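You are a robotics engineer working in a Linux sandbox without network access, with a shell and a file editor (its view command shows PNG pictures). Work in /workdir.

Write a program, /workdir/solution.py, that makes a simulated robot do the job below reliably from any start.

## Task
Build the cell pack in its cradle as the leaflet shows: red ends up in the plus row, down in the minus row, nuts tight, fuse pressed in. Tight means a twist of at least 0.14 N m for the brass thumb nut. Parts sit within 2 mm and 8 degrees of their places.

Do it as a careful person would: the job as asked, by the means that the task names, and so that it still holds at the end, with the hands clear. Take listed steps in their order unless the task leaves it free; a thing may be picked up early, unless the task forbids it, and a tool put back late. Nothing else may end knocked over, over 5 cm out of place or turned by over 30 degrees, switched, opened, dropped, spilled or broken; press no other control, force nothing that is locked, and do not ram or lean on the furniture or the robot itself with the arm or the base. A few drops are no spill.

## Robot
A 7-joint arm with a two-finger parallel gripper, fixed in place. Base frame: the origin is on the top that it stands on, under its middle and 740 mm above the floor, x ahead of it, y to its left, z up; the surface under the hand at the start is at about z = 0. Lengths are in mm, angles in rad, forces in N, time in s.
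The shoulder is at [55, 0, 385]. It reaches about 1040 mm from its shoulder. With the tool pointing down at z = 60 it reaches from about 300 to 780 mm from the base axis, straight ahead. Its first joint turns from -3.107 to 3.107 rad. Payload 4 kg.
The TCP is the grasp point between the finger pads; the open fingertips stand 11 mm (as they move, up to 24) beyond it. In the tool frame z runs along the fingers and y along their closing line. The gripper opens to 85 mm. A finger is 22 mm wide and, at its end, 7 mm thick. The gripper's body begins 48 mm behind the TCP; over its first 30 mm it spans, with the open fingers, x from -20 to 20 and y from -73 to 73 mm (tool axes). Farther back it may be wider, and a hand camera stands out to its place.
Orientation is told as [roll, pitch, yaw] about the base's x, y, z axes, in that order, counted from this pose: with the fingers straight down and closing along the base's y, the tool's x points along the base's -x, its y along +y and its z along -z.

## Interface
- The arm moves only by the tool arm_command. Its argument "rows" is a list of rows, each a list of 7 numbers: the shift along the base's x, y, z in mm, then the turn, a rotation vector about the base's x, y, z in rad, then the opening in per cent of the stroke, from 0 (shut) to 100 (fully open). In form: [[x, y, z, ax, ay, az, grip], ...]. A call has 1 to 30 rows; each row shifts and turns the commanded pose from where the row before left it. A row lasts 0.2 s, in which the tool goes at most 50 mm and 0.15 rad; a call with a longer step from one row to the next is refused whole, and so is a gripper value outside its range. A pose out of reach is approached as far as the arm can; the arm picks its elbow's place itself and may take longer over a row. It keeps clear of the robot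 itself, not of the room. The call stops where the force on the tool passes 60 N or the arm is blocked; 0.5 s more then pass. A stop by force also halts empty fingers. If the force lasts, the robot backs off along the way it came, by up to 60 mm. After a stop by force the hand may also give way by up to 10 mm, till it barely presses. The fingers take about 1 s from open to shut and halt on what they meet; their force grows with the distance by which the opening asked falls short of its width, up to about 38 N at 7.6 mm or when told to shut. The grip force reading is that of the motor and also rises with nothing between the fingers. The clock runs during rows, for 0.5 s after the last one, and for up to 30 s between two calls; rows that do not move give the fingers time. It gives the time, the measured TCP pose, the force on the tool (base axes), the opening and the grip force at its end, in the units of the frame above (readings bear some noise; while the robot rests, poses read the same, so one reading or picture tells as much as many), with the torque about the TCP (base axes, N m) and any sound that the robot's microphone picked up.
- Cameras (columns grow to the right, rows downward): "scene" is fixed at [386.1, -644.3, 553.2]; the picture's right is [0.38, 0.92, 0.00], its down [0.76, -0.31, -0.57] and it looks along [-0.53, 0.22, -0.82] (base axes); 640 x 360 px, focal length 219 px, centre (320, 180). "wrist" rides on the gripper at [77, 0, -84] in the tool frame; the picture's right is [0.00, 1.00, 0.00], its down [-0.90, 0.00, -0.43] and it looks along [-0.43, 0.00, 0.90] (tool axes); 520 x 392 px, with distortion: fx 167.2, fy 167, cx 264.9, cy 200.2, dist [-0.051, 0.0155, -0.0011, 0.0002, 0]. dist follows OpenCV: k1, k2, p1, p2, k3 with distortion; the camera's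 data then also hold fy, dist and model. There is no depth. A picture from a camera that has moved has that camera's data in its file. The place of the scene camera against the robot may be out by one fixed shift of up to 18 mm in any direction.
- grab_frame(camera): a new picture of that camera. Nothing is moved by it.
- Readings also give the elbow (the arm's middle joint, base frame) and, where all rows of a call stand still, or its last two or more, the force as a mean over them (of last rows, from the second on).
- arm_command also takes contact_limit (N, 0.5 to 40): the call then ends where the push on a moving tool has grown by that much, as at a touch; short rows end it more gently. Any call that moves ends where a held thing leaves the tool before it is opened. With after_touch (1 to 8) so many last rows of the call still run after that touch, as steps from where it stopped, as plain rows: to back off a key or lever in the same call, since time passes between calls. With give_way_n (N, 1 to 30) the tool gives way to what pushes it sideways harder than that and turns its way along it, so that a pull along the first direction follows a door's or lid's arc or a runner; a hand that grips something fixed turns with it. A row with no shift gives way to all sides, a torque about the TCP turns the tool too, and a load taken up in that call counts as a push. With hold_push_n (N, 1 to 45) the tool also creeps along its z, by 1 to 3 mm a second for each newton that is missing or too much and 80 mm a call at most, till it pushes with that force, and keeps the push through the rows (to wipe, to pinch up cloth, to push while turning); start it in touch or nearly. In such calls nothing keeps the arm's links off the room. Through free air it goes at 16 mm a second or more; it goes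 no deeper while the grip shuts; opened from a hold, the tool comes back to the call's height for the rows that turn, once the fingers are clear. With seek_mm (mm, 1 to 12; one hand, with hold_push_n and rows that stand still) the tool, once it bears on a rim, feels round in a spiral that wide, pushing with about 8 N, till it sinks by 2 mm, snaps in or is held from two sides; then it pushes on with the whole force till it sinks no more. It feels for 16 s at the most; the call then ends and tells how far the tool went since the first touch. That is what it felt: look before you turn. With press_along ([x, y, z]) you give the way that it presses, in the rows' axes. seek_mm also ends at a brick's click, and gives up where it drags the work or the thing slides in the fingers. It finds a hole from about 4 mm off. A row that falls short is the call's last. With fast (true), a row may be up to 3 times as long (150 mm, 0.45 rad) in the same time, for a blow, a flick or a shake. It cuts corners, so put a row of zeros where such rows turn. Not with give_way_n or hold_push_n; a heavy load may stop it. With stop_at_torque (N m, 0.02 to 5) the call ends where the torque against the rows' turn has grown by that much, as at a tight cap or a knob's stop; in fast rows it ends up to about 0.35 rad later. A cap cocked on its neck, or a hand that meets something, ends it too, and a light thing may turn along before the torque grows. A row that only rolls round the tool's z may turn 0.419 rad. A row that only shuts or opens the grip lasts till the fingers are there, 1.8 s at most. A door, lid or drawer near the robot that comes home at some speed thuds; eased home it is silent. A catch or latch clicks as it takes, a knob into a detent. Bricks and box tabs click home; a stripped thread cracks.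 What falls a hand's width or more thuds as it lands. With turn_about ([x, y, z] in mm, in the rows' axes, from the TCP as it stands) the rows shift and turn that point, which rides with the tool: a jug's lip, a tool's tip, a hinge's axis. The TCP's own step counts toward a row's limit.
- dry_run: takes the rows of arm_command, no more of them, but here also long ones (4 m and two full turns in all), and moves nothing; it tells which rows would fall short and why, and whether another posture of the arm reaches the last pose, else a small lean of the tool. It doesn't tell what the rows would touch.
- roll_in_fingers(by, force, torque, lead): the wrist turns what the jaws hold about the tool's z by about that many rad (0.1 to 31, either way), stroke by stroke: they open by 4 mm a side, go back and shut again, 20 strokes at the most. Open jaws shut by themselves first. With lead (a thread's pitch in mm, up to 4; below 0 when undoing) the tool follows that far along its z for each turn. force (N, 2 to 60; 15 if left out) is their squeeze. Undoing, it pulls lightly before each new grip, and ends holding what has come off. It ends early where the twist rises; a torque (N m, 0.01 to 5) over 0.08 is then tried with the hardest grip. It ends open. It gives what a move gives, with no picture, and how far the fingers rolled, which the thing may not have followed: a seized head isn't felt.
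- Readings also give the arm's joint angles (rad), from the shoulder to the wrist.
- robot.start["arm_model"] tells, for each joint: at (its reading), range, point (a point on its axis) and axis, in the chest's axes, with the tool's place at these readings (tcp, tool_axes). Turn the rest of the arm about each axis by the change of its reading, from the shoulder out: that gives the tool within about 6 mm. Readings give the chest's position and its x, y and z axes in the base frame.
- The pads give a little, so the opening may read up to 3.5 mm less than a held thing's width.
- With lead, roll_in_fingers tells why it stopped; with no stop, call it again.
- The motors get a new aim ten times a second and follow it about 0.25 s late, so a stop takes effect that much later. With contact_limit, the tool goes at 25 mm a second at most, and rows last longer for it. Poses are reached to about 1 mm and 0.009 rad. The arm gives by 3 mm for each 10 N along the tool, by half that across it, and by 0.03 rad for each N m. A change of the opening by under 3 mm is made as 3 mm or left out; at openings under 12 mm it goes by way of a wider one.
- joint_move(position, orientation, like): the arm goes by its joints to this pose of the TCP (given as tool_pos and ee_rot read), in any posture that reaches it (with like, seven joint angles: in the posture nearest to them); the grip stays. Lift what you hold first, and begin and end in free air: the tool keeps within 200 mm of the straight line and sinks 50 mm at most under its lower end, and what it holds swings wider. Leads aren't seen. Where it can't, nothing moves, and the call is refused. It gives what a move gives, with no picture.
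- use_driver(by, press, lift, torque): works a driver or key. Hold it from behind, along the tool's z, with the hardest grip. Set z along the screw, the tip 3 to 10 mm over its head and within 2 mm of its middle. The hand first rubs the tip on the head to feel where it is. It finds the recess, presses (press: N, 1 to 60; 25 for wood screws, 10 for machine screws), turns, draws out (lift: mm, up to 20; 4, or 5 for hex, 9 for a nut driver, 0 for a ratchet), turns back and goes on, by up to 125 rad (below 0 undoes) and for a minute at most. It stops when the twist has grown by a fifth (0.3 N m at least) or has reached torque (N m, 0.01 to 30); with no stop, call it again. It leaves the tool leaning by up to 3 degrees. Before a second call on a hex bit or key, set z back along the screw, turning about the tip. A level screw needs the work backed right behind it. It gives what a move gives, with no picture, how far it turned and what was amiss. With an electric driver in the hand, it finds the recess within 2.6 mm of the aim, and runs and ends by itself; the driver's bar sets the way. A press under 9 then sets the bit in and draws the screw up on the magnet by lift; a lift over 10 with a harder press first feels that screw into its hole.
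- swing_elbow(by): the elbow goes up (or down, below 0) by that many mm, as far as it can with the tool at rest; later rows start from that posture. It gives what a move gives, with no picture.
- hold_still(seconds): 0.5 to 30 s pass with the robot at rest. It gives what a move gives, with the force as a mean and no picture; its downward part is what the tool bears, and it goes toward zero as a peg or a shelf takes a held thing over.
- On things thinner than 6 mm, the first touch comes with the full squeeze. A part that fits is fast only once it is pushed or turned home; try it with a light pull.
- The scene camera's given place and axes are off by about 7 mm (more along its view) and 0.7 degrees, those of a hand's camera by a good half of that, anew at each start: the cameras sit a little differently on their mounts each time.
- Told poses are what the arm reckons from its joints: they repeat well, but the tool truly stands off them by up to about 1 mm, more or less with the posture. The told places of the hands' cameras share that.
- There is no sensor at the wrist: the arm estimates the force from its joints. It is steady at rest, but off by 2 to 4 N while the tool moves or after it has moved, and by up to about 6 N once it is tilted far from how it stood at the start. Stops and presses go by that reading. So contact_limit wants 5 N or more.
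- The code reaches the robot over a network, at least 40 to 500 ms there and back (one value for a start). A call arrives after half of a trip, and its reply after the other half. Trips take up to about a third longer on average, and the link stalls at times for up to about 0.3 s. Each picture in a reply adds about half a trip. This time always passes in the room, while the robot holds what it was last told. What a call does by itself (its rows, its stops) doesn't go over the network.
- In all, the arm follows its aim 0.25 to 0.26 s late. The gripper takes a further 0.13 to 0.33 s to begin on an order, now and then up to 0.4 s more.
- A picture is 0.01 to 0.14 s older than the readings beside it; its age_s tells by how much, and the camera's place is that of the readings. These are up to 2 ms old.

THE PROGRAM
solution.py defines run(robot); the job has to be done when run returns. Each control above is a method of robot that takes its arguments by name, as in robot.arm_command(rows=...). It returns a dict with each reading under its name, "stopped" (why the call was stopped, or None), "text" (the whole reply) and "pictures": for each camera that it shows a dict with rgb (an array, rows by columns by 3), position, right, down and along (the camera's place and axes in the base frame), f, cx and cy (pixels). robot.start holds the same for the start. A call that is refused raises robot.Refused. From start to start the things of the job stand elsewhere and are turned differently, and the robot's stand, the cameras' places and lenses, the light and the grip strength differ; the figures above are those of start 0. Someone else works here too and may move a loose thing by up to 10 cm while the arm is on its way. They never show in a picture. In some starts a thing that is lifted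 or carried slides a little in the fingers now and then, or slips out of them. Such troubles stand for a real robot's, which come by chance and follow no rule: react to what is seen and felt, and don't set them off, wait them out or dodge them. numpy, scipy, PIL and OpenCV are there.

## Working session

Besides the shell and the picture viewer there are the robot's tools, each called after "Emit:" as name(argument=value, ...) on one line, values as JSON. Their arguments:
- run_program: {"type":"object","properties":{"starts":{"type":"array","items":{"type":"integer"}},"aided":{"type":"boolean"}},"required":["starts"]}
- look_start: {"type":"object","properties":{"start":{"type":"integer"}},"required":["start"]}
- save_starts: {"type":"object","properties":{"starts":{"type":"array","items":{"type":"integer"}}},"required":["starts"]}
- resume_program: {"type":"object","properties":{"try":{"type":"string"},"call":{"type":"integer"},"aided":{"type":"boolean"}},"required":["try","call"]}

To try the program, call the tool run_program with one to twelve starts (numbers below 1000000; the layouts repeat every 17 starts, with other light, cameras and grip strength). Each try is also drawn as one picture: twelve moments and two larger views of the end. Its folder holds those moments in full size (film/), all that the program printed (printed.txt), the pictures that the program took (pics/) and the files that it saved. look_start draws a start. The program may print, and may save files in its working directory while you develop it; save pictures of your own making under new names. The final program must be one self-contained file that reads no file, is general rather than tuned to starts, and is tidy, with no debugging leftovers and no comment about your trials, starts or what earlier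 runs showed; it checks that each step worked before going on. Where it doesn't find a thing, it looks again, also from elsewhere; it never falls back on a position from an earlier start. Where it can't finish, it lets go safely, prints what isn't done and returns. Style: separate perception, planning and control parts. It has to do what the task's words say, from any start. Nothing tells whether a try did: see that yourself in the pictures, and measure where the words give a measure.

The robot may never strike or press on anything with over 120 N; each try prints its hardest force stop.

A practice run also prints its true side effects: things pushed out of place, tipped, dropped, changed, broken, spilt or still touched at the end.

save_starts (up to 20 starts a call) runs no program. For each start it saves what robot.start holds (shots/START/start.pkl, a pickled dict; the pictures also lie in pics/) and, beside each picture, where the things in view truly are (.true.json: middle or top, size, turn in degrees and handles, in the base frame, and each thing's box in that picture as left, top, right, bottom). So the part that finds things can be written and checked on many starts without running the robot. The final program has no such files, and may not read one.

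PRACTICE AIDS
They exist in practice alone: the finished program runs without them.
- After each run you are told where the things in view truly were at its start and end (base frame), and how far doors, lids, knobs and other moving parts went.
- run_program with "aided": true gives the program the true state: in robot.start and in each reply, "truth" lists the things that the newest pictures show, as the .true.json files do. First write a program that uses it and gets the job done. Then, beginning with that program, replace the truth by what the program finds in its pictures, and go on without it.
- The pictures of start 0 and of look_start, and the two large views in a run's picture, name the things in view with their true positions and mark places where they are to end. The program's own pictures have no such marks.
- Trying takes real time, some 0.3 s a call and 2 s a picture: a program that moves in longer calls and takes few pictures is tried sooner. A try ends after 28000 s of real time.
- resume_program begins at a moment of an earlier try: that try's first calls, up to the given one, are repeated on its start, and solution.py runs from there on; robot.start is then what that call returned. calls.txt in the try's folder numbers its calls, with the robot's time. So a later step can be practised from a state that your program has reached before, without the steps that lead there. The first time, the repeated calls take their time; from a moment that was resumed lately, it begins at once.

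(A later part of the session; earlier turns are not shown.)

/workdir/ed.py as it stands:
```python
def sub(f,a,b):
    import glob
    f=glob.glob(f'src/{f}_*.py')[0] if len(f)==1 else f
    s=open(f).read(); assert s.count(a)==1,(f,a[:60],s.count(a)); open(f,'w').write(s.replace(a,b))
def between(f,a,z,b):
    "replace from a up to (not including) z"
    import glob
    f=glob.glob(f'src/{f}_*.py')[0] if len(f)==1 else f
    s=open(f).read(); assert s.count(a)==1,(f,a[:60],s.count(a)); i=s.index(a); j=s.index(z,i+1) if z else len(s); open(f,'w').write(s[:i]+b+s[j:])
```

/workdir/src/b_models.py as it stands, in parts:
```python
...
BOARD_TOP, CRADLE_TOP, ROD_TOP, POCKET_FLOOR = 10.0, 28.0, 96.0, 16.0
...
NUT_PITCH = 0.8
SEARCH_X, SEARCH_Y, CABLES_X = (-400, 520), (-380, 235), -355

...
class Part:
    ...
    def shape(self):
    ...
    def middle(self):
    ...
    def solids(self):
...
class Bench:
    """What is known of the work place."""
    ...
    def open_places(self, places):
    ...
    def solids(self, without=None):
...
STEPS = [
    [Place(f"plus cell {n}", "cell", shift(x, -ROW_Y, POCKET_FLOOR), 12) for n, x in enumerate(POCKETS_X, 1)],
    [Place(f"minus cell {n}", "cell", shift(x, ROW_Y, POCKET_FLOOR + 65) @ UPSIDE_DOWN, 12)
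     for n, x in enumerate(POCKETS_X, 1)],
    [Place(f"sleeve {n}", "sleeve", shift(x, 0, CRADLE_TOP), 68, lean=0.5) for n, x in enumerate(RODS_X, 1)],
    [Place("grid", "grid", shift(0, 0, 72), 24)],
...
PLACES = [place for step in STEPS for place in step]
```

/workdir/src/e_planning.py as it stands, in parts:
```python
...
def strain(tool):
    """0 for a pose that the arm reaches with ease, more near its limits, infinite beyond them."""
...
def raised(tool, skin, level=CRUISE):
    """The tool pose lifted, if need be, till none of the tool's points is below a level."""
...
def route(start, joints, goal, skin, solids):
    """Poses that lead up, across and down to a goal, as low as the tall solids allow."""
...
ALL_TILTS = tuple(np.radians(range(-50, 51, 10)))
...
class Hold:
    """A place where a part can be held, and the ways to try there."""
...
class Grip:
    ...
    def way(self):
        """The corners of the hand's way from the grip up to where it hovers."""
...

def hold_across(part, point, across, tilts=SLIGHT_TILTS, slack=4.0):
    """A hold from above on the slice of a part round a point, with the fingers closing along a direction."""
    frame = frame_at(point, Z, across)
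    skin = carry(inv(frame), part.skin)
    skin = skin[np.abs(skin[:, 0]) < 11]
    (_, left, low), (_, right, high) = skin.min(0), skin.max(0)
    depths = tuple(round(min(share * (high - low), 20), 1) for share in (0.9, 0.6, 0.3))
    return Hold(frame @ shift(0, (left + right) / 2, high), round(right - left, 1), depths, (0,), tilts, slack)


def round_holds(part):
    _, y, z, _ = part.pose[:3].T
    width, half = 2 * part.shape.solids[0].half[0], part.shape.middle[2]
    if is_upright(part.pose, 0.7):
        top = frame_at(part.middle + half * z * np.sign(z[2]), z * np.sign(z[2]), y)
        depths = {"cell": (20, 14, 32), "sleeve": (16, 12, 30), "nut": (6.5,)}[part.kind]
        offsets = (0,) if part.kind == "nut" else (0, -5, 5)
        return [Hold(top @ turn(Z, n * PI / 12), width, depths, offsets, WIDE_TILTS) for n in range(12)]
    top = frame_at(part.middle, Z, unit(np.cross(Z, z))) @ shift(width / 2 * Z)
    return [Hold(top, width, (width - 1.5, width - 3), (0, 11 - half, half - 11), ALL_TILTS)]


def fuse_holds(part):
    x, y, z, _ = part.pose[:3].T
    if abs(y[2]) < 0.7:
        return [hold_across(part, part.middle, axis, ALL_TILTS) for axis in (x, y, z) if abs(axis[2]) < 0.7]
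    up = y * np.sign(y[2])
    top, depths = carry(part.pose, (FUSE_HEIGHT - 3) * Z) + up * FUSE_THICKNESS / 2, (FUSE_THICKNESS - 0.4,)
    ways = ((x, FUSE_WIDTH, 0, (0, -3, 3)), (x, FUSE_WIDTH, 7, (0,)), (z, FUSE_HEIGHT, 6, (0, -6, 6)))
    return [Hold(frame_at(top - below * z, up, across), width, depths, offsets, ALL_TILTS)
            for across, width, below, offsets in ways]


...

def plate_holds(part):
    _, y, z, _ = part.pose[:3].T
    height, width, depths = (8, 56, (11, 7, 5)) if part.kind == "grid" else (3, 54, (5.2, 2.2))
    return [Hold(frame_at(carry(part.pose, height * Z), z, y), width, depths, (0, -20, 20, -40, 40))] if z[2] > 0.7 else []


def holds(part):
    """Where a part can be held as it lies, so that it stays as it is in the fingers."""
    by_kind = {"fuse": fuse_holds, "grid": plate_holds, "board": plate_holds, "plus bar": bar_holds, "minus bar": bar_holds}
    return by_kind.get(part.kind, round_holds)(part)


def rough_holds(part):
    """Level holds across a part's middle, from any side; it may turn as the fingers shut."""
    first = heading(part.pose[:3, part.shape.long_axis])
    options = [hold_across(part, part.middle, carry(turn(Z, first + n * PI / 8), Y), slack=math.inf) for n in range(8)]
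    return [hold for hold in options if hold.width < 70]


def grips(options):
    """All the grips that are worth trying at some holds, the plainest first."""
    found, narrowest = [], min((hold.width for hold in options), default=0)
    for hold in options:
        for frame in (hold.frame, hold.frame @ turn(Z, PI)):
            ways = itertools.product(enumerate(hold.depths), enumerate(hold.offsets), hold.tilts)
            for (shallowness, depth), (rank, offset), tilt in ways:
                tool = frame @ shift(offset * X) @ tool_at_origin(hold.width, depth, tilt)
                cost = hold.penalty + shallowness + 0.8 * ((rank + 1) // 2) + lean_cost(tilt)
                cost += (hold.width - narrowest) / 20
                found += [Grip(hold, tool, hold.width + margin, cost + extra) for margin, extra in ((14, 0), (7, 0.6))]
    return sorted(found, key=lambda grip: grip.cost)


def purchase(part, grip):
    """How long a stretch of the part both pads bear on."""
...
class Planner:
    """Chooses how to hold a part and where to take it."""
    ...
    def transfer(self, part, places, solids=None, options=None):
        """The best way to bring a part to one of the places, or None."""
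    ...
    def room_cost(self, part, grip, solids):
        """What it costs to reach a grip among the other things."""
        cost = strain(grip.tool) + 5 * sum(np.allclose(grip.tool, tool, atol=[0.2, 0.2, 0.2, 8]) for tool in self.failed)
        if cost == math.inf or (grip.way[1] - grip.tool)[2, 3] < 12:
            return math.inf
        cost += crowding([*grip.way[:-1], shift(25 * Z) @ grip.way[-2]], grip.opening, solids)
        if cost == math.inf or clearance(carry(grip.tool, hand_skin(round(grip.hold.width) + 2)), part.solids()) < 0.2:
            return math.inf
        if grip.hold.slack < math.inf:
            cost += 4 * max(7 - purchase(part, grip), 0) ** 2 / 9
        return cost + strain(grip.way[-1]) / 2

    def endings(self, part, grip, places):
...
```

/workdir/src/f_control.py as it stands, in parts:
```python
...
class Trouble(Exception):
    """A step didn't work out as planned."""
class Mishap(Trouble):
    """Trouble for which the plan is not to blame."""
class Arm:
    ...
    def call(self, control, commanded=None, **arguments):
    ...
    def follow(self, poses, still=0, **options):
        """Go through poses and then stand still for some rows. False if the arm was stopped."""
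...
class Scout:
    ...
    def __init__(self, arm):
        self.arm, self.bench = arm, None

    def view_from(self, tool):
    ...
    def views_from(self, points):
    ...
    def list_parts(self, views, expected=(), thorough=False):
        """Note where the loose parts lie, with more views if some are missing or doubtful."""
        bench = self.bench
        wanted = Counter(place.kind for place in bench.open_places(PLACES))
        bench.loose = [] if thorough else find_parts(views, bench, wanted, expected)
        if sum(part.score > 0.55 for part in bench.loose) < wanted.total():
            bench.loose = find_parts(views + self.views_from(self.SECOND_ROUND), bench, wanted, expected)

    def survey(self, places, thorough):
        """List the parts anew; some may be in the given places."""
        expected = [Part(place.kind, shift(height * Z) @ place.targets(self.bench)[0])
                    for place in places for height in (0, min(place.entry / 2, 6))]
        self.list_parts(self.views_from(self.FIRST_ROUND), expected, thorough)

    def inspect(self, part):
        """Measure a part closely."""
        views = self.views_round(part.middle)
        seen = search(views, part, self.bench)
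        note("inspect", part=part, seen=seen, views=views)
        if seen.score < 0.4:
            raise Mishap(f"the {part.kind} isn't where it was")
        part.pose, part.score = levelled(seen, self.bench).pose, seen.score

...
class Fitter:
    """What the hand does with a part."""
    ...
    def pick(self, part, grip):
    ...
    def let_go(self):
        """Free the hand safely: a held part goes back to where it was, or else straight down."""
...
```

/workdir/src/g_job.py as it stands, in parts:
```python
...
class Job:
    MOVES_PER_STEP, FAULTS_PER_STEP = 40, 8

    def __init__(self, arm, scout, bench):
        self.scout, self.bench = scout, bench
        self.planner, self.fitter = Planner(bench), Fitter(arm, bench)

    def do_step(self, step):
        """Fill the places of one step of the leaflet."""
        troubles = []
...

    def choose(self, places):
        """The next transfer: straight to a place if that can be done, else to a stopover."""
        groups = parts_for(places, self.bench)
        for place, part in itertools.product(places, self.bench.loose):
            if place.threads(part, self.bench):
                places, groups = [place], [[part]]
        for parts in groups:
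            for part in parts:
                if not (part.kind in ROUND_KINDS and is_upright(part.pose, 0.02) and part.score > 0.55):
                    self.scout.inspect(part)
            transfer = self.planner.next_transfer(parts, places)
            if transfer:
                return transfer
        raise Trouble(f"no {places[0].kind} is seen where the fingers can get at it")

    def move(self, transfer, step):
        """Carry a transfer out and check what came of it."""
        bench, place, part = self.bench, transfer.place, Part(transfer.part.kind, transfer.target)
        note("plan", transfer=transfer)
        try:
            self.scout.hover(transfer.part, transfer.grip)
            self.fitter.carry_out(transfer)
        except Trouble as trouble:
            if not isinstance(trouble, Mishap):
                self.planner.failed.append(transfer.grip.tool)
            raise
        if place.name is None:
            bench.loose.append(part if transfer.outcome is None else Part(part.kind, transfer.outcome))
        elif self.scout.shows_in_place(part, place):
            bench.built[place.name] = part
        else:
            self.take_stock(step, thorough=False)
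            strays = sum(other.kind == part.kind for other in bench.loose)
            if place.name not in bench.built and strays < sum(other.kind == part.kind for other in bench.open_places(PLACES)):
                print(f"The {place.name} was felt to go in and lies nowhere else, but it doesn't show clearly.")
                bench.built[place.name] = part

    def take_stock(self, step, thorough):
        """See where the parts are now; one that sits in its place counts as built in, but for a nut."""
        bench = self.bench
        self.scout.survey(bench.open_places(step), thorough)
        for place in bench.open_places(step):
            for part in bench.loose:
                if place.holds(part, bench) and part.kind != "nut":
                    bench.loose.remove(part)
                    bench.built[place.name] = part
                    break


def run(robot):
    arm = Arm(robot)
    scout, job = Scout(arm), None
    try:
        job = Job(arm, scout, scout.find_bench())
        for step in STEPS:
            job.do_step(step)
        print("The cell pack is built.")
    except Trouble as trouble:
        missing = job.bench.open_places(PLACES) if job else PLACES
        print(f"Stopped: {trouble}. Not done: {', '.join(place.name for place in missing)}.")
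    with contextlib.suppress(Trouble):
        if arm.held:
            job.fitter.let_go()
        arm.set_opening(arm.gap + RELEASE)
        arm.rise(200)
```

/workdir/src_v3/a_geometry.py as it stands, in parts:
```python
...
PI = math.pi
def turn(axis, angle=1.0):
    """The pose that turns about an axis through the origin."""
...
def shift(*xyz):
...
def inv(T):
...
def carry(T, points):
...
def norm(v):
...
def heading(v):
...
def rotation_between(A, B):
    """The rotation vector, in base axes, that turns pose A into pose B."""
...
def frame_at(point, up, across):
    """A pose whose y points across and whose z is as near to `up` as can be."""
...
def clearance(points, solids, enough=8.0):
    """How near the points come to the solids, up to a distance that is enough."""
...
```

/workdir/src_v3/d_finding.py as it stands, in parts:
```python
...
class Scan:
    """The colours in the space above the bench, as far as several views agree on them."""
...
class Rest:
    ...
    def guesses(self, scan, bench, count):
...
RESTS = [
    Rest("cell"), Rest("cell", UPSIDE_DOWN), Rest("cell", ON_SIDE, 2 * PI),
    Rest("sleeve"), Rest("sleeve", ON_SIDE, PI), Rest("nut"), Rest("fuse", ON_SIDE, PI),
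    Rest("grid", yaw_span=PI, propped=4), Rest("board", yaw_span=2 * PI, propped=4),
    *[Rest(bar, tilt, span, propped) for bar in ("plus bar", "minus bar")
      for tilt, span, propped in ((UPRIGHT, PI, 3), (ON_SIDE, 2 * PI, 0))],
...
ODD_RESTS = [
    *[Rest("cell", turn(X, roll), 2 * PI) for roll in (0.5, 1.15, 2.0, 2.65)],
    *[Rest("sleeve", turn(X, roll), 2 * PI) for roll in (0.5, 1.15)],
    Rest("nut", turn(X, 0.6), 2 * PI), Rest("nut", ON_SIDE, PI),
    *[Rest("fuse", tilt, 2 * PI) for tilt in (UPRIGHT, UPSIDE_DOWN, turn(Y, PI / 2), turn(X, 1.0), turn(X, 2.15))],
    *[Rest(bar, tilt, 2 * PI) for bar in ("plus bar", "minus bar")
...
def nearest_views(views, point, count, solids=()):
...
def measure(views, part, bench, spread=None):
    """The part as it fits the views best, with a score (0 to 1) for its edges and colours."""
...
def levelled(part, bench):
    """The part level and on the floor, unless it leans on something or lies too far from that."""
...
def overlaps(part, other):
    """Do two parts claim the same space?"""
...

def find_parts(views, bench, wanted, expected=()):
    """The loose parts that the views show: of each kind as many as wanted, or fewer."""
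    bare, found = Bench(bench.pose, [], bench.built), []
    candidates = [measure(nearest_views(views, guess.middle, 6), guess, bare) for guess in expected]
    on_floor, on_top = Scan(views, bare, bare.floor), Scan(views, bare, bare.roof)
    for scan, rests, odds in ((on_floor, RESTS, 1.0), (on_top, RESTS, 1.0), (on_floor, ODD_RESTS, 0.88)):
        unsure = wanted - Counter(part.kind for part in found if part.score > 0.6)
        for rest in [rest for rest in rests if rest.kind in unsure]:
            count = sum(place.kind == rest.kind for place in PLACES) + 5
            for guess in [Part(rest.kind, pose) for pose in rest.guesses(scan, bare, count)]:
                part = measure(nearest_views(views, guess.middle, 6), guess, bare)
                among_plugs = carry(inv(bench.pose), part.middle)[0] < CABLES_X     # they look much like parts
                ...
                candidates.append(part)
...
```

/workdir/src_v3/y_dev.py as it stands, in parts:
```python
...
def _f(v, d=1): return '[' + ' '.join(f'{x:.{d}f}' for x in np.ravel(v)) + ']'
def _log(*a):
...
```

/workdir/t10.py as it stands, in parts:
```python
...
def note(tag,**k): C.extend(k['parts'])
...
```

```bash
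cd /workdir; for s in 35 38 46; do echo == $s; grep -v "^$" runs/022_start$s/log.txt | awk '/^PLAN/{p=$0} /^TROUBLE|^seek|^unwind|^jointmove/{print substr(p,1,75) " || " $0}' | cut -c1-250 | head -8; done; echo; grep -v "^$" runs/022_start37/log.txt | sed -n '1,/PLAN plus cell 3/p' | cut -c1-220 | head -60; grep -h "^elbow" runs/022*/log.txt | cut -c1-150 | head -20
```

```text
== 35
PLAN plus cell 1 [265.1 -160.0 42.5] cost 1.01 tilt 0.14 0.14 twist -0.15 - || TROUBLE the cell slipped out of the fingers [265.6 -162.2 164.0] row 5: the held thing left the tool; the commanded pose is now the measured one F[0.1 0.5 -0.4] Tz 0.06 ga
PLAN STAGE fuse [204.9 -714.9 12.6] cost 13.31 tilt 0.17 0.17 twist 0.56 0. || TROUBLE the fingers didn't get the fuse [203.5 -714.0 36.2]  F[-1.6 0.3 1.2] Tz 0.32 gap 0.0 t 994.5 #300 
== 38
PLAN fuse [638.3 184.7 12.6] cost 7.64 tilt 0.87 0.70 twist -0.79 -0.05 #27 || TROUBLE the fingers didn't get the fuse [642.7 167.4 33.5]  F[0.5 -2.8 -0.1] Tz -0.08 gap 0.0 t 973.1 #280 
== 46
PLAN board [554.6 385.2 22.6] cost 1.25 tilt 0.00 0.00 twist -0.75 -0.67 #2 || TROUBLE the board slipped out of the fingers [383.0 257.1 135.8] row 13: the held thing left the tool; the commanded pose is now the measured one F[0.8 0.6 -0.3] Tz -0.1 g
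PLAN STAGE nut [527.6 301.2 15.0] cost 1.58 tilt 0.00 0.00 twist 0.60 -0.98 || TROUBLE no board is seen where the fingers can get at it [421.5 306.2 127.9]  F[-0.7 0.4 0.7] Tz -0.06 gap 85.3 t 568.7 #260 
PLAN STAGE nut [527.6 301.2 15.0] cost 1.58 tilt 0.00 0.00 twist 0.60 -0.98 || TROUBLE no board is seen where the fingers can get at it [421.3 306.1 127.1]  F[-0.2 0.7 -0.8] Tz 0.01 gap 85.3 t 610.3 #283 
PLAN STAGE nut [527.6 301.2 15.0] cost 1.58 tilt 0.00 0.00 twist 0.60 -0.98 || TROUBLE no board is seen where the fingers can get at it [421.6 306.1 126.6]  F[1.3 -1.0 0.1] Tz 0.01 gap 85.3 t 683.4 #324 
PLAN STAGE nut [527.6 301.2 15.0] cost 1.58 tilt 0.00 0.00 twist 0.60 -0.98 || TROUBLE no board is seen where the fingers can get at it [421.3 306.3 127.8]  F[-1.1 0.7 -0.7] Tz 0.17 gap 85.3 t 725.3 #348 
PLAN STAGE nut [527.6 301.2 15.0] cost 1.58 tilt 0.00 0.00 twist 0.60 -0.98 || TROUBLE no board is seen where the fingers can get at it [421.6 306.4 127.2]  F[0.4 0.5 -1.6] Tz -0.03 gap 85.3 t 766.0 #371 
PLAN STAGE nut [527.6 301.2 15.0] cost 1.58 tilt 0.00 0.00 twist 0.60 -0.98 || TROUBLE no board is seen where the fingers can get at it [422.0 306.3 126.6]  F[-0.4 -0.3 -1.2] Tz 0.02 gap 85.3 t 839.5 #412 
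PLAN STAGE nut [527.6 301.2 15.0] cost 1.58 tilt 0.00 0.00 twist 0.60 -0.98 || TROUBLE no board is seen where the fingers can get at it [422.0 306.6 127.2]  F[0.1 0.8 -0.8] Tz -0.1 gap 85.3 t 881.6 #436 

LIST #28 t 38.6 gr[325 388 23]94 bo[506 385 23]93 ce[474 209 43]91 ce[186 209 43]91 nu[484 309 15]90 ce[516 251 43]89 nu[355 440 15]85 ce[144 251 43]85 ce[60 286 43]83 ce[304 197 43]83 fu[566 286 13]82 sl[618 187 32]81 c
inspect score 0.89 [0.1 0.1 0.6][-90 -37 3]
PLAN STAGE cell [749.7 209.4 9.0] cost 11.67 tilt 0.17 0.17 twist -0.28 -2.24 #34
hover score 0.86 [-0.4 0.3 -0.0][0 -0 8]
shut [-0.2 0.4 -0.5][2 -3 1]  F[-1.2 2.0 2.0] Tz 0.23 gap 17.9 t 104.8 #38 
slide 0.41 -> 0.60 drop 0.9
hand share 0.60 [-0.3 -0.7 0.9][0 79 -0] seat [0.0 0.0] #40
set down [0.1 0.9 1.7][-0 -1 -0] row 10: CONTACT F[1.3 0.5 0.5] Tz 0.19 gap 17.9 t 117.6 #43 
set down [0.2 1.0 1.5][-0 -4 -2] row 4: CONTACT F[1.4 0.3 0.0] Tz 0.22 gap 17.9 t 119.1 #44 
inspect score 0.86 [-0.3 0.4 -0.5][-75 -60 6]
PLAN plus cell 1 [30.4 416.1 20.9] cost 6.73 tilt 0.87 0.64 twist -0.29 -0.25 #52
elbow 84 -> 7 [1.436, 0.709, -0.295, 1.946, 0.382, 0.543, 1.342] [-0.1 -0.2 0.2][-1 -1 -2]  F[-0.4 -0.7 -0.5] Tz 0.02 gap 85.1 t 137.8 #53 
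unwind [32.4 0.7 101.7][-1184 0 -2908]  F[1.5 -0.9 -0.3] Tz -0.13 gap 32.0 t 142.4 #54 
elbow 49 -> 3 [0.942, 0.979, -0.162, 1.731, -0.705, 1.058, 2.632] [0.0 -0.2 0.2][0 -0 0]  F[1.5 -0.8 -0.8] Tz -0.24 gap 32.0 t 144.3 #55 
jointmove [-0.4 0.1 0.1][-0 3 4]  F[0.7 -1.5 -0.4] Tz -0.32 gap 32.0 t 161.2 #57 
hover score 0.92 [-0.0 0.1 -0.0][0 -0 2]
shut [-0.1 0.3 -0.9][4 0 -2]  F[0.3 -1.1 0.2] Tz -0.04 gap 17.9 t 171.2 #61 
slide 0.56 -> 0.54 drop -0.7
hand share 0.56 [-0.6 -0.7 0.4][2 -1 -1] seat [-0.7 0.1] #65
touch [0.4 0.2 0.6][2 3 2]  F[0.8 -2.4 3.0] Tz -0.18 gap 17.9 t 194.1 #68 
after score 0.90 [-0.3 0.0 0.2][-5 1 -0]
PLAN plus cell 3 [304.3 197.5 42.5] cost 0.08 tilt 0.00 0.00 twist 0.09 -0.71 #71
elbow 44 -> 6 [-1.339, 0.702, -0.295, 1.899, 0.202, 0.702, -0.639] [-0.1 0.3 -0.2][0 -0 1]  F[-0.7 -0.5 -0.3] Tz 0.22 gap 24.0 t 163.4 #87 
elbow 41 -> 5 [-1.26, 0.646, -0.271, 2.096, 1.075, 0.34, 1.618] [0.0 0.4 -0.2][-0 -1 2]  F[-0.6 0.9 0.4] Tz 0.1 gap 24.0 t 202.9 #101 
elbow 84 -> 7 [1.436, 0.709, -0.295, 1.946, 0.382, 0.543, 1.342] [-0.1 -0.2 0.2][-1 -1 -2]  F[-0.4 -0.7 -0.5] Tz 0.02 gap 85.1 t 137.8 #53 
elbow 49 -> 3 [0.942, 0.979, -0.162, 1.731, -0.705, 1.058, 2.632] [0.0 -0.2 0.2][0 -0 0]  F[1.5 -0.8 -0.8] Tz -0.24 gap 32.0 t 144.3 #55 
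elbow 147 -> 6 [1.55, 0.775, -0.265, 1.759, 0.309, 0.648, 1.436] [0.1 0.3 0.3][1 0 1]  F[-2.3 -0.7 -0.2] Tz -0.18 gap 85.1 t 810.3 #366 
elbow 152 -> 7 [1.546, 0.777, -0.272, 1.761, 0.323, 0.644, 1.421] [-0.1 0.3 -0.1][3 -0 -0]  F[-0.5 1.0 -1.2] Tz -0.13 gap 85.1 t 909.9 #415 
elbow 152 -> 7 [1.538, 0.777, -0.284, 1.763, 0.33, 0.646, 1.414] [0.1 0.0 0.0][1 2 -2]  F[-1.1 0.0 -0.2] Tz 0.01 gap 85.1 t 1002.2 #461 
elbow 144 -> 7 [1.531, 0.782, -0.298, 1.756, 0.349, 0.656, 1.396] [-0.0 0.1 0.1][0 -1 -2]  F[-0.4 -0.6 -1.1] Tz 0.03 gap 85.1 t 1181.2 #550 
elbow 147 -> 3 [1.588, 0.784, -0.204, 1.717, 0.239, 0.663, 1.497] [0.2 0.2 0.1][0 -1 -1]  F[-1.9 0.2 -0.9] Tz -0.06 gap 85.1 t 1271.3 #600 
elbow 152 -> 5 [1.574, 0.785, -0.229, 1.723, 0.267, 0.661, 1.471] [-0.1 0.0 -0.0][2 -1 -0]  F[-1.8 0.1 0.0] Tz -0.11 gap 85.1 t 1506.5 #724 
elbow 153 -> 7 [1.536, 0.777, -0.288, 1.763, 0.339, 0.646, 1.407] [-0.0 -0.1 0.2][2 0 -1]  F[-1.4 0.6 0.0] Tz -0.13 gap 85.1 t 1679.6 #814 
elbow 149 -> 4 [1.58, 0.77, -0.22, 1.759, 0.257, 0.642, 1.477] [0.1 0.0 0.3][-1 -0 -2]  F[-1.1 0.2 0.1] Tz -0.05 gap 85.1 t 1768.8 #863 
elbow 145 -> 7 [1.539, 0.716, -0.286, 1.923, 0.356, 0.552, 1.381] [-0.0 0.1 0.4][-1 0 4]  F[-2.1 0.6 -1.2] Tz -0.14 gap 85.1 t 1938.5 #953 
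elbow 151 -> 7 [1.546, 0.794, -0.278, 1.714, 0.323, 0.679, 1.422] [-0.4 0.2 0.4][1 -2 -1]  F[-2.3 0.2 -0.2] Tz -0.07 gap 85.1 t 2125.9 #1047 
elbow 147 -> 4 [1.592, 0.766, -0.204, 1.763, 0.243, 0.635, 1.492] [-0.1 0.0 0.1][2 -1 0]  F[-1.4 1.1 -0.6] Tz -0.14 gap 85.1 t 2221.9 #1097 
elbow 154 -> 5 [1.573, 0.77, -0.23, 1.761, 0.265, 0.642, 1.478] [0.0 0.2 0.4][-0 1 5]  F[-1.4 0.8 -0.3] Tz -0.15 gap 85.1 t 2311.9 #1147 
elbow 152 -> 6 [1.55, 0.792, -0.264, 1.717, 0.309, 0.67, 1.443] [0.4 0.1 0.0][1 -1 2]  F[-0.7 0.4 -0.2] Tz -0.1 gap 85.1 t 2406.4 #1197 
elbow 145 -> 6 [1.546, 0.717, -0.281, 1.92, 0.356, 0.553, 1.372] [-0.2 0.2 -0.1][0 0 -0]  F[-2.4 0.5 0.5] Tz -0.16 gap 85.1 t 2574.8 #1287 
elbow 148 -> 8 [1.522, 0.798, -0.312, 1.721, 0.363, 0.677, 1.389] [0.1 -0.1 0.3][2 -2 -1]  F[-2.6 1.7 0.2] Tz -0.14 gap 85.1 t 2816.8 #1417 
elbow 146 -> 5 [1.555, 0.791, -0.257, 1.717, 0.295, 0.67, 1.447] [0.1 0.0 0.0][1 -0 -3]  F[-0.3 0.9 0.2] Tz 0.05 gap 85.1 t 2916.3 #1467 
```

```bash
cd /workdir && grep -v "^$" runs/022_start37/log.txt | sed -n '/PLAN grid/,$p' | cut -c1-220 | head -50; echo; grep -v "^$" runs/022_start46/log.txt | sed -n '/PLAN board/,$p' | cut -c1-220 | head -14; wc -l v/mc.txt; grep -c NONE v/mc.txt; grep NONE v/mc.txt
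```

```text
PLAN grid [324.5 388.1 23.3] cost 1.02 tilt 0.00 0.00 twist -1.32 -0.76 #196
hover score 0.94 [-0.1 0.0 -0.0][-1 -1 -2]
shut [0.5 -0.2 -0.4][4 -1 -2]  F[0.6 0.3 1.7] Tz 0.11 gap 55.9 t 484.0 #200 
TROUBLE the grid slipped out of the fingers [330.9 255.3 123.7] row 13: the held thing left the tool; the commanded pose is now the measured one F[-1.6 -0.5 2.1] Tz 0.18 gap 44.4 t 487.2 #201 
LIST #236 t 548.0 bo[506 385 23]92 nu[484 309 15]90 nu[355 440 15]89 fu[566 286 13]88 pl[156 300 18]81 mi[171 444 18]80 gr[-13 465 9]44
inspect score 0.38 [-0.7 1.5 3.3][-237 -51 24]
TROUBLE the grid isn't where it was [-12.4 464.6 126.7]  F[-1.9 0.9 0.6] Tz 0.01 gap 85.1 t 568.2 #242 
LIST #277 t 627.5 bo[506 385 23]92 nu[483 309 15]89 fu[566 286 13]89 nu[355 440 15]87 pl[156 300 18]81 mi[171 444 18]80 gr[-13 464 9]44
inspect score 0.39 [-0.4 1.1 1.0][-245 -10 36]
TROUBLE the grid isn't where it was [-13.0 464.3 127.1]  F[-1.1 0.6 -0.1] Tz -0.06 gap 85.1 t 648.6 #283 
LIST #318 t 700.9 nu[355 440 15]92 bo[506 385 23]92 nu[484 309 15]89 fu[566 286 13]88 pl[156 300 18]81 mi[171 444 18]79 gr[-13 464 8]44
inspect score 0.38 [0.1 1.1 1.3][-235 -7 29]
TROUBLE the grid isn't where it was [-13.3 464.4 127.1]  F[-0.7 0.9 -0.1] Tz 0.1 gap 85.1 t 723.6 #324 
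LIST #359 t 783.4 bo[506 385 22]92 nu[355 440 15]91 nu[484 309 15]89 fu[566 286 13]89 pl[156 300 18]81 mi[171 444 18]80 gr[-13 465 9]42
inspect score 0.43 [-0.8 0.4 1.6][-246 -22 9]
PLAN STAGE grid [-13.5 465.5 14.1] cost 1.61 tilt 0.00 0.00 twist 1.39 -0.10 #365
elbow 147 -> 6 [1.55, 0.775, -0.265, 1.759, 0.309, 0.648, 1.436] [0.1 0.3 0.3][1 0 1]  F[-2.3 -0.7 -0.2] Tz -0.18 gap 85.1 t 810.3 #366 
hover score 0.36 [-0.0 1.4 -0.0][0 0 30]
inspect score 0.40 [-1.0 1.4 0.2][-44 -61 16]
TROUBLE the grid isn't where it was [-13.6 464.9 127.4]  F[-1.1 1.6 -0.3] Tz -0.05 gap 85.1 t 822.2 #374 
LIST #408 t 882.7 bo[506 385 22]92 nu[484 309 15]90 nu[355 440 15]89 fu[566 286 13]89 pl[156 300 18]81 mi[171 444 18]80 gr[-12 465 10]41
inspect score 0.42 [-0.8 0.6 1.8][-253 -30 7]
PLAN grid [-13.1 466.1 15.9] cost 4.10 tilt 0.38 0.00 twist 1.47 -0.76 #414
elbow 152 -> 7 [1.546, 0.777, -0.272, 1.761, 0.323, 0.644, 1.421] [-0.1 0.3 -0.1][3 -0 -0]  F[-0.5 1.0 -1.2] Tz -0.13 gap 85.1 t 909.9 #415 
hover score 0.41 [-2.1 -0.0 -0.0][0 0 -31]
TROUBLE the fingers didn't get the grid [-12.8 472.3 31.5]  F[-1.2 0.8 0.1] Tz 0.0 gap 0.0 t 920.1 #419 
LIST #454 t 976.2 bo[506 385 23]92 nu[484 309 15]90 fu[566 286 13]89 nu[355 440 15]88 pl[155 300 18]80 mi[171 444 18]80 gr[-13 465 9]42
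inspect score 0.40 [0.1 0.7 1.6][-263 7 21]
PLAN grid [-12.8 465.3 14.8] cost 5.01 tilt 0.38 0.14 twist 1.35 -0.51 #460
elbow 152 -> 7 [1.538, 0.777, -0.284, 1.763, 0.33, 0.646, 1.414] [0.1 0.0 0.0][1 2 -2]  F[-1.1 0.0 -0.2] Tz 0.01 gap 85.1 t 1002.2 #461 
hover score 0.41 [-8.1 3.7 -0.0][-0 0 103]
inspect score 0.39 [-0.8 1.7 0.4][-29 -100 16]
TROUBLE the grid isn't where it was [-13.0 465.4 127.2]  F[-1.2 -0.1 -0.5] Tz 0.01 gap 85.1 t 1014.8 #469 
LIST #503 t 1074.7 bo[506 385 23]92 nu[355 440 15]91 nu[484 309 15]89 fu[566 286 13]89 pl[156 300 18]80 mi[171 444 18]79 gr[-13 465 9]42
inspect score 0.39 [-0.1 1.0 1.6][-276 -0 37]
TROUBLE the grid isn't where it was [-12.8 464.8 127.1]  F[-0.7 1.1 0.3] Tz -0.11 gap 85.1 t 1096.2 #509 
LIST #543 t 1156.1 bo[506 385 22]92 nu[484 309 15]90 fu[566 286 13]90 nu[355 440 15]88 pl[156 300 18]81 mi[171 444 18]79 gr[-13 466 9]43
inspect score 0.42 [-0.3 0.7 2.3][-275 -24 11]
PLAN STAGE grid [-12.9 466.3 15.0] cost 1.09 tilt 0.00 0.00 twist 1.39 -0.09 #549
elbow 144 -> 7 [1.531, 0.782, -0.298, 1.756, 0.349, 0.656, 1.396] [-0.0 0.1 0.1][0 -1 -2]  F[-0.4 -0.6 -1.1] Tz 0.03 gap 85.1 t 1181.2 #550 
hover score 0.46 [0.4 7.5 -0.0][-0 0 57]
inspect score 0.36 [-1.2 0.6 1.6][-7 -88 10]
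TROUBLE the grid isn't where it was [-12.9 466.9 127.4]  F[-1.0 0.0 -0.8] Tz -0.25 gap 85.1 t 1192.8 #558 
LIST #593 t 1246.2 bo[506 385 22]92 nu[483 309 15]90 nu[355 440 15]89 fu[566 286 13]87 pl[156 300 18]80 mi[171 444 18]80 gr[-13 477 10]41
inspect score 0.42 [-1.6 -0.2 3.1][-150 -103 -23]
PLAN grid [-14.3 477.0 16.8] cost 1.86 tilt 0.22 0.14 twist -1.71 -0.51 #599
elbow 147 -> 3 [1.588, 0.784, -0.204, 1.717, 0.239, 0.663, 1.497] [0.2 0.2 0.1][0 -1 -1]  F[-1.9 0.2 -0.9] Tz -0.06 gap 85.1 t 1271.3 #600 
hover score 0.43 [2.1 2.8 -0.0][-0 -0 27]
inspect score 0.41 [-1.5 0.7 1.8][36 -110 -11]
TROUBLE the grid isn't where it was [-14.2 477.3 127.5]  F[-1.1 0.2 -1.8] Tz -0.02 gap 85.1 t 1287.8 #608 

PLAN board [554.6 385.2 22.6] cost 1.25 tilt 0.00 0.00 twist -0.75 -0.67 #213
hover score 0.79 [0.0 0.2 -0.0][-0 -0 0]
shut [0.4 -0.2 -0.3][2 -0 -3]  F[-0.2 0.3 -0.5] Tz 0.02 gap 54.0 t 475.3 #217 
TROUBLE the board slipped out of the fingers [383.0 257.1 135.8] row 13: the held thing left the tool; the commanded pose is now the measured one F[0.8 0.6 -0.3] Tz -0.1 gap 12.4 t 478.8 #218 
LIST #236 t 506.3 nu[576 321 15]87 nu[528 301 15]87 bo[421 307 25]86 fu[-6 208 7]63
inspect score 0.89 [0.4 -0.2 0.0][-9 -3 -2]
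PLAN STAGE nut [527.6 301.2 15.0] cost 1.58 tilt 0.00 0.00 twist 0.60 -0.98 #242
elbow 69 -> 7 [0.513, 0.784, -0.29, 1.749, 0.335, 0.656, 1.415] [-0.1 0.2 0.1][2 0 2]  F[0.2 -0.2 -0.5] Tz 0.01 gap 85.3 t 532.1 #243 
hover score 0.96 [-0.2 -0.3 -0.0][-0 0 0]
shut [0.2 0.0 -0.7][-0 2 -1]  F[0.0 -0.3 0.1] Tz 0.08 gap 18.5 t 542.7 #247 
slide 0.06 -> 0.45 drop -2.4
hand share 0.06 [-0.0 -0.4 -0.1][0 -0 0] seat [0.3 0.0] #249
set down [0.3 0.6 0.1][5 1 2] row 10: CONTACT F[-0.7 -0.6 1.5] Tz 0.11 gap 18.5 t 553.9 #252 
inspect score 0.90 [-0.3 0.4 0.1][-3 -2 2]
300 v/mc.txt
2
1 8 sleeve at [118. -30.  16.] axis [-0.  1.  0.] z 0.0 NONE 3s
181 11 board at [48. 68. 16.] axis [ 1.  -0.2  0. ] z 1.0 NONE 1s
```

```bash
cd /workdir && python t9.py 022_start46 422 306 25 219 242 110; python t10.py 022_start46 219 236 board 1
```

```text
8 views 2s
nut [575.5 321.1  15. ] 0.88 z [0. 0. 1.]
nut [527.6 301.2  15. ] 0.87 z [ 0. -0.  1.]
board [421.2 306.6  25.1] 0.87 z [0.   0.37 0.93]
fuse [ -6.2 207.5   7.2] 0.63 z [1.   0.02 0.  ]
  cand [421.2 306.6  25. ] 0.87 z [-0.    0.37  0.93]
  cand [418.9 313.3  19. ] 0.37 z [-0.04  0.1   0.99]
  cand [426.2 294.7  17.9] 0.34 z [-0.   -0.01  1.  ]
  cand [392.6 304.2  17.5] 0.33 z [-0.09  0.07  0.99]
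  cand [409.8 298.4  24.7] 0.28 z [-0.02  0.23  0.97]
  cand [399.8 317.5  19.4] 0.22 z [-0.   -0.06  1.  ]
plan nut None 1.6 w 19.6 inf z [-0. -0. -1.] [-0.  0. -1.] to [280. 326.  10.] [ 0. -0.  1.] 7s
  (54, 'hit', (380.0, 306.0, 2.0), 0) 280
  (np.float64(62.4), 'hit', (380.0, 256.0, 19.0), 0) 120
  (np.float64(51.3), 'hit', (380.0, 256.0, 19.0), 0) 70
  (np.float64(62.4), 'strain') 24
  (np.float64(62.4), 'hit', (391.0, 241.0, 76.0), 0) 12
  (np.float64(62.4), 'hit', (438.0, 256.0, 62.0), 0) 11
  (np.float64(51.3), 'hit', (438.0, 256.0, 62.0), 0) 6
  (np.float64(51.3), 'hit', (414.0, 241.0, 76.0), 0) 4
  (np.float64(51.3), 'hit', (391.0, 241.0, 44.0), 0) 4
  (np.float64(62.4), 'hit', (322.0, 256.0, 62.0), 0) 1
```

View /workdir/v/a.png

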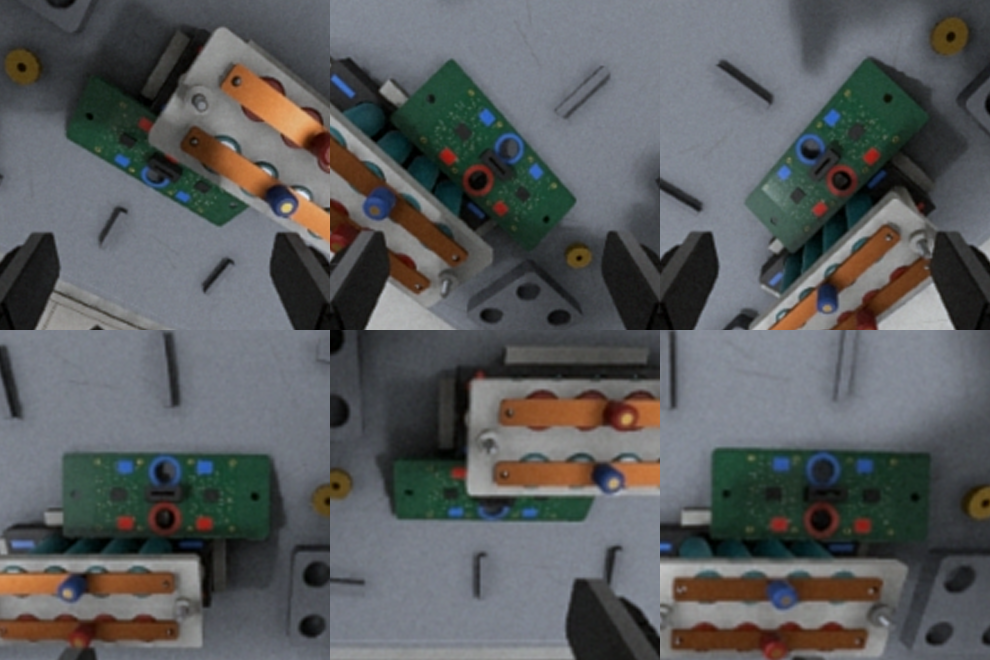

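```bash
cd /workdir && cat > p.py <<'E'
from ed import *
sub('b','SEARCH_X, SEARCH_Y, CABLES_X = (-400, 520), (-380, 235), -355','SEARCH_X, SEARCH_Y = (-356, 520), (-380, 235)     # the test leads lie beyond the low end of x')
between('d','def find_parts',None,'''def claims_built_space(part, bench):
    """Is a part found where one that is built in is known to be?"""
    return any(overlaps(part, other) if other.kind == part.kind else clearance(part.middle[None], other.solids()) < 0
               for other in bench.built.values())


def find_parts(views, bench, wanted, expected=(), phantoms=()):
    """The loose parts that the views show: of each kind as many as wanted, or fewer.

    Some are expected at certain poses; phantoms are finds that a closer look didn't bear out.
    """
    bare, found, candidates = Bench(bench.pose, [], bench.built), [], []

    def consider(guess, odds):
        part = measure(nearest_views(views, guess.middle, 6), guess, bare)
        refuted = any(other.kind == part.kind and norm(other.middle - part.middle) < 15 for other in phantoms)
        part.score *= odds * (0.7 if refuted else 1.0)
        if part.score > 0.35 and not claims_built_space(part, bench):
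            candidates.append(part)
    for guess in expected:
        consider(guess, 1.05)
    on_floor, on_top = Scan(views, bare, bare.floor), Scan(views, bare, bare.roof)
    for (rests, odds), scan in itertools.product(((RESTS, 1.0), (ODD_RESTS, 0.88)), (on_floor, on_top)):
        unsure = wanted - Counter(part.kind for part in found if part.score > 0.65)
        for rest in [rest for rest in rests if rest.kind in unsure]:
            for pose in rest.guesses(scan, bare, sum(place.kind == rest.kind for place in PLACES) + 5):
                consider(Part(rest.kind, pose), odds)
        found = []
        for part in sorted(candidates, key=lambda part: -part.score):
            missing = wanted[part.kind] - sum(other.kind == part.kind for other in found)
            if missing and not any(overlaps(part, other) for other in found):
                found.append(levelled(part, bare))
    note("candidates", parts=candidates)
    return found

''')
between('e','def hold_across','def round_holds','''def hold_across(part, point, across, **ways):
    """A hold from above on the slice of a part round a point, with the fingers closing along a direction."""
    frame = frame_at(point, Z, across)
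    skin = carry(inv(frame), part.skin)
    skin = skin[np.abs(skin[:, 0]) < 11]
    (_, left, low), (_, right, high) = skin.min(0), skin.max(0)
    depths = tuple(round(min(share * (high - low - 0.7), 30), 1) for share in (1.0, 0.65, 0.35))
    return Hold(frame @ shift(0, (left + right) / 2, high), round(right - left, 1), depths, **ways)


''')
sub('e','hold_across(part, part.middle, axis, ALL_TILTS)','hold_across(part, part.middle, axis, tilts=ALL_TILTS)')
between('e','def plate_holds','def holds','''def plate_holds(part):
    x, y, z, _ = part.pose[:3].T
    height, width, depths = (8, 56, (11, 7, 5)) if part.kind == "grid" else (3, 54, (5.2, 2.2))
    if z[2] < 0.7:
        return []
    by_edges = Hold(frame_at(carry(part.pose, height * Z), z, y), width, depths, (0, -20, 20, -40, 40))
    by_holder = [Hold(frame_at(carry(part.pose, 11 * Z), z, across), span, (5.3,), (0, -5, 5), penalty=3)
                 for across, span in ((x, 22.5), (y, 8.0)) if part.kind == "board"]
    return [by_edges, *by_holder]


''')
between('e','def rough_holds','def grips','''def rough_holds(part):
    """Level holds from any side, across a part's middle or nearer to its ends; it may turn as the fingers shut."""
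    axis, options = part.pose[:3, part.shape.long_axis], []
    length = np.ptp(part.shape.skin, axis=0).max()
    for n, share in itertools.product(range(8), (0, -0.22, 0.22, -0.42, 0.42) if length > 40 else (0,)):
        across = carry(turn(Z, heading(axis) + n * PI / 8), Y)
        options.append(hold_across(part, part.middle + share * length * axis, across, offsets=(0, -6, 6),
                                   slack=math.inf, penalty=3 * abs(share)))
    return [hold for hold in options if hold.width < 70]


''')
sub('e','''        if grip.hold.slack < math.inf:
            cost += 4 * max(7 - purchase(part, grip), 0) ** 2 / 9
        return cost + strain(grip.way[-1]) / 2
''','''        return cost + strain(grip.way[-1]) / 2 + 0.45 * max(7 - purchase(part, grip), 0) ** 2
''')
sub('f','''        self.arm, self.bench = arm, None
''','''        self.arm, self.bench, self.phantoms = arm, None, []
''')
between('f','''        bench.loose = [] if thorough''','    def survey','''        bench.loose = [] if thorough else find_parts(views, bench, wanted, expected, self.phantoms)
        if sum(part.score > 0.55 for part in bench.loose) < wanted.total():
            views = views + self.views_from(self.SECOND_ROUND)
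            bench.loose = find_parts(views, bench, wanted, expected, self.phantoms)

''')
sub('f','''        if seen.score < 0.4:
            raise Mishap(f"the {part.kind} isn't where it was")''','''        if seen.score < 0.5:
            self.phantoms.append(part)
            raise Mishap(f"the {part.kind} isn't where it was")''')
between('g','    MOVES_PER_STEP','    def choose','''    MOST_MOVES, PATIENCE = 120, 8     # faults allowed on the way to one place; a mishap counts half

    def __init__(self, arm, scout, bench):
        self.scout, self.bench = scout, bench
        self.planner, self.fitter = Planner(bench), Fitter(arm, bench)

    @property
    def places(self):
        """The places that are still open in the first unfinished step of the leaflet."""
        return next(filter(None, map(self.bench.open_places, STEPS)), [])

    def build(self):
        faults = Counter()
        for _ in range(self.MOST_MOVES):
            if not self.places:
                return
            note("checkpoint", job=self, name=self.places[0].name)
            try:
                self.move(self.choose(self.places))
            except Trouble as trouble:
                note("trouble", trouble=trouble, arm=self.scout.arm)
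                done = len(self.bench.built)
                faults[done] += 0.5 if isinstance(trouble, Mishap) else 1
                if faults[done] > self.PATIENCE:
                    raise
                print(f"Looking again: {trouble}.")
                self.fitter.let_go()
                self.take_stock(thorough=faults[done] >= 2)
        raise Trouble(f"no way was found to bring the {self.places[0].kind} to its place")

''')
sub('g','def move(self, transfer, step)','def move(self, transfer)')
sub('g','self.take_stock(step, thorough=False)','self.take_stock()')
between('g','    def take_stock','def run','''    def take_stock(self, thorough=False):
        """See where the parts are now; one that sits in its place counts as built in, but for a nut."""
        bench, places = self.bench, self.places
        uncovered = [place for place in PLACES if place.kind.endswith("bar") and "board" not in bench.built]
        bars = {place: bench.built.pop(place.name) for place in uncovered if place.name in bench.built}
        self.scout.survey([*bars, *places], thorough)
        for place, bar in bars.items():     # a bar may have been knocked off its pins, or just be hidden
            bench.loose = [part for part in bench.loose if part.kind != bar.kind or part.score > 0.6]
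            if not any(part.kind == bar.kind for part in bench.loose):
                bench.built[place.name] = bar
        for place, part in itertools.product([*bars, *places], list(bench.loose)):
            if place.name not in bench.built and part.kind != "nut" and part.score > 0.5 and place.holds(part, bench):
                bench.loose.remove(part)
                bench.built[place.name] = part


''')
sub('g','''        for step in STEPS:
            job.do_step(step)
''','''        job.build()
''')
E
python p.py
cat > drop.py <<'E'

# ---- dev only: deliberate drops ----
_DROPS = Counter(); _PLAN = globals().get('_PLAN') or {'cell': 3, 'sleeve': 2, 'grid': 3, 'plus bar': 1, 'minus bar': 2, 'board': 3, 'nut': 2, 'fuse': 2}
Job.PATIENCE = 3
_co = Fitter.carry_out; _RNG = [None]
def _carry_out(self, transfer):
    k = transfer.part.kind; arm = self.arm; name = transfer.place.name
    if _RNG[0] is None: _RNG[0] = np.random.default_rng(int(abs(transfer.part.middle).sum() * 1000))
    rng = _RNG[0]; left = len([p for p in self.bench.open_places(PLACES) if p.kind == k])
    due = _PLAN.get(k, 0) - _DROPS[k]
    if name is None or due <= 0 or (k == 'cell' and rng.uniform() > due / left) or (k in ('sleeve', 'nut') and left == 2 and _DROPS[k]):
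        return _co(self, transfer)
    _DROPS[k] += 1
    self.pick(transfer.part, transfer.grip)
    goal = raised(transfer.target @ inv(arm.held.pose), arm.skin, ROD_TOP + 8)
    poses = route(arm.aim, arm.joints, goal, arm.skin, arm.obstacles)
    far = norm((goal - arm.aim)[:2, 3]); want = rng.uniform(0, 130)
    cut = max([n for n, p in enumerate(poses) if norm((p - goal)[:2, 3]) > want], default=len(poses) // 2)
    cut = max(cut - 1, 3); arm.held = None
    if cut > 20: arm.follow(poses[:cut - 10]); poses = poses[cut - 10:]; cut = 10
    rows = [np.r_[(b - a)[:3, 3], rotation_between(a, b), 0 if n < cut else min(100, (arm.gap + 12) / .85)].round(5).tolist()
            for n, (a, b) in enumerate(itertools.pairwise([arm.aim, *poses[:cut + 5]]))]
    arm.call(arm.robot.arm_command, rows=rows); arm.opening = arm.gap
    _log('DROP', k, '%.0f of %.0f' % (want, far))
    raise Mishap(f'dropped {k}')
Fitter.carry_out = _carry_out
_ts = Job.take_stock
def _take(self, thorough=False):
    _ts(self, thorough); b = self.bench; k = self.places[0].kind if self.places else None
    _log('STOCK', len(b.built), ' '.join('%s%s z%s %d' % (p.kind, _f(carry(inv(b.pose), p.middle), 0), _f(b.pose[:3, :3].T @ p.pose[:3, 2], 2), p.score * 100) for p in b.loose if p.kind == k and (k != 'cell' or abs(p.middle[2] - 42.5) > 2 or p.score < .7)))
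Job.take_stock = _take
E
python t10.py 022_start46 219 236 board; python t3.py; python tmc.py 0 0 1 181
```

```text
8 views 6s
nut [575.5 321.1  15. ] 0.88 z [0. 0. 1.]
nut [527.6 301.2  15. ] 0.87 z [ 0. -0.  1.]
board [421.2 306.6  25.1] 0.87 z [0.   0.37 0.93]
fuse [571.9 320.7  25.3] 0.39 z [-0.  0. -1.]
  cand [421.2 306.6  25. ] 0.87 z [-0.    0.37  0.93]
  cand [418.9 313.3  19. ] 0.37 z [-0.04  0.1   0.99]
plan board board 4.3 w 22.5 4.0 z [-0.   -0.37 -0.93] [ 0. -0. -1.] to [380. 256.  84.] [0. 0. 1.] 1s
0 ce:90,88,87,84,83,80,80,80 sl:85,83 gr:92 pl:69 mi:76 bo:92 nu:93,80 fu:89? 17s
1 ce:87,87,86,83,80,80,73,65 sl:83,83 gr:90 pl:75 mi:61 bo:91 nu:86,86 fu:72? 28s
2 ce:90,89,88,88,86,86,84,79 sl:89,86 gr:94 pl:71 mi:78 bo:93 nu:89,88 fu:85? 14s
3 ce:87,85,84,80,79,77,75,73 sl:80,79 gr:94 pl:68 mi:81 bo:92 nu:89,87 fu:81 14s
4 ce:90,89,85,85,84,84,82,79 sl:84,83 gr:94 pl:79 mi:81 bo:92 nu:92,90 fu:91 15s
5 ce:94,92,90,89,89,88,88,87 sl:90,90 gr:93 pl:78 mi:74 bo:93 nu:92,90 fu:89 14s
6 ce:88,86,85,84,82,80,79,75 sl:85,75 gr:94 pl:71 mi:74 bo:90 nu:85,81 fu:89 14s
7 ce:94,92,91,90,89,87,86,86 sl:86,83 gr:94 pl:75 mi:82 bo:94 nu:93,90 fu:91 13s
8 ce:92,91,88,88,86,85,85,83 sl:81,76 gr:93 pl:74 mi:81 bo:92 nu:91,88 fu:88 14s
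9 ce:89,88,87,87,86,84,83,82 sl:83,80 gr:91 pl:66 mi:72 bo:92 nu:84,76 fu:88 14s
10 ce:92,91,90,89,88,88,83,83 sl:89,83 gr:93 pl:74 mi:79 bo:93 nu:90,89 fu:87? 13s
11 ce:88,88,86,85,85,84,77,76 sl:82,77 gr:94 pl:70 mi:77 bo:92 nu:90,80 fu:85 13s
12 ce:91,88,87,87,86,85,83,80 sl:86,79 gr:93 pl:78 mi:83 bo:92 nu:89,87 fu:86 12s
13 ce:85,85,85,84,84,82,80,79 sl:83,76 gr:93 pl:72 mi:75 bo:91 nu:90,74 fu:80 14s
14 ce:91,87,85,85,82,82,81,74 sl:84,83 gr:89 pl:74 mi:80 bo:91 nu:87,86 fu:87 14s
15 ce:92,91,90,90,88,87,84,71 sl:91,87 gr:94 pl:74 mi:83 bo:94 nu:91,91 fu:81? 13s
16 ce:90,89,88,87,83,83,83,82 sl:88,61 gr:94 pl:72 mi:78 bo:90 nu:88,77 fu:91? 16s
1 8 sleeve at [118. -30.  16.] axis [-0.  1.  0.] z 0.0 clear sleeve 30(16/16) 29s
181 11 board at [48. 68. 16.] axis [ 1.  -0.2  0. ] z 1.0 go board 4(0/0) 0s
```

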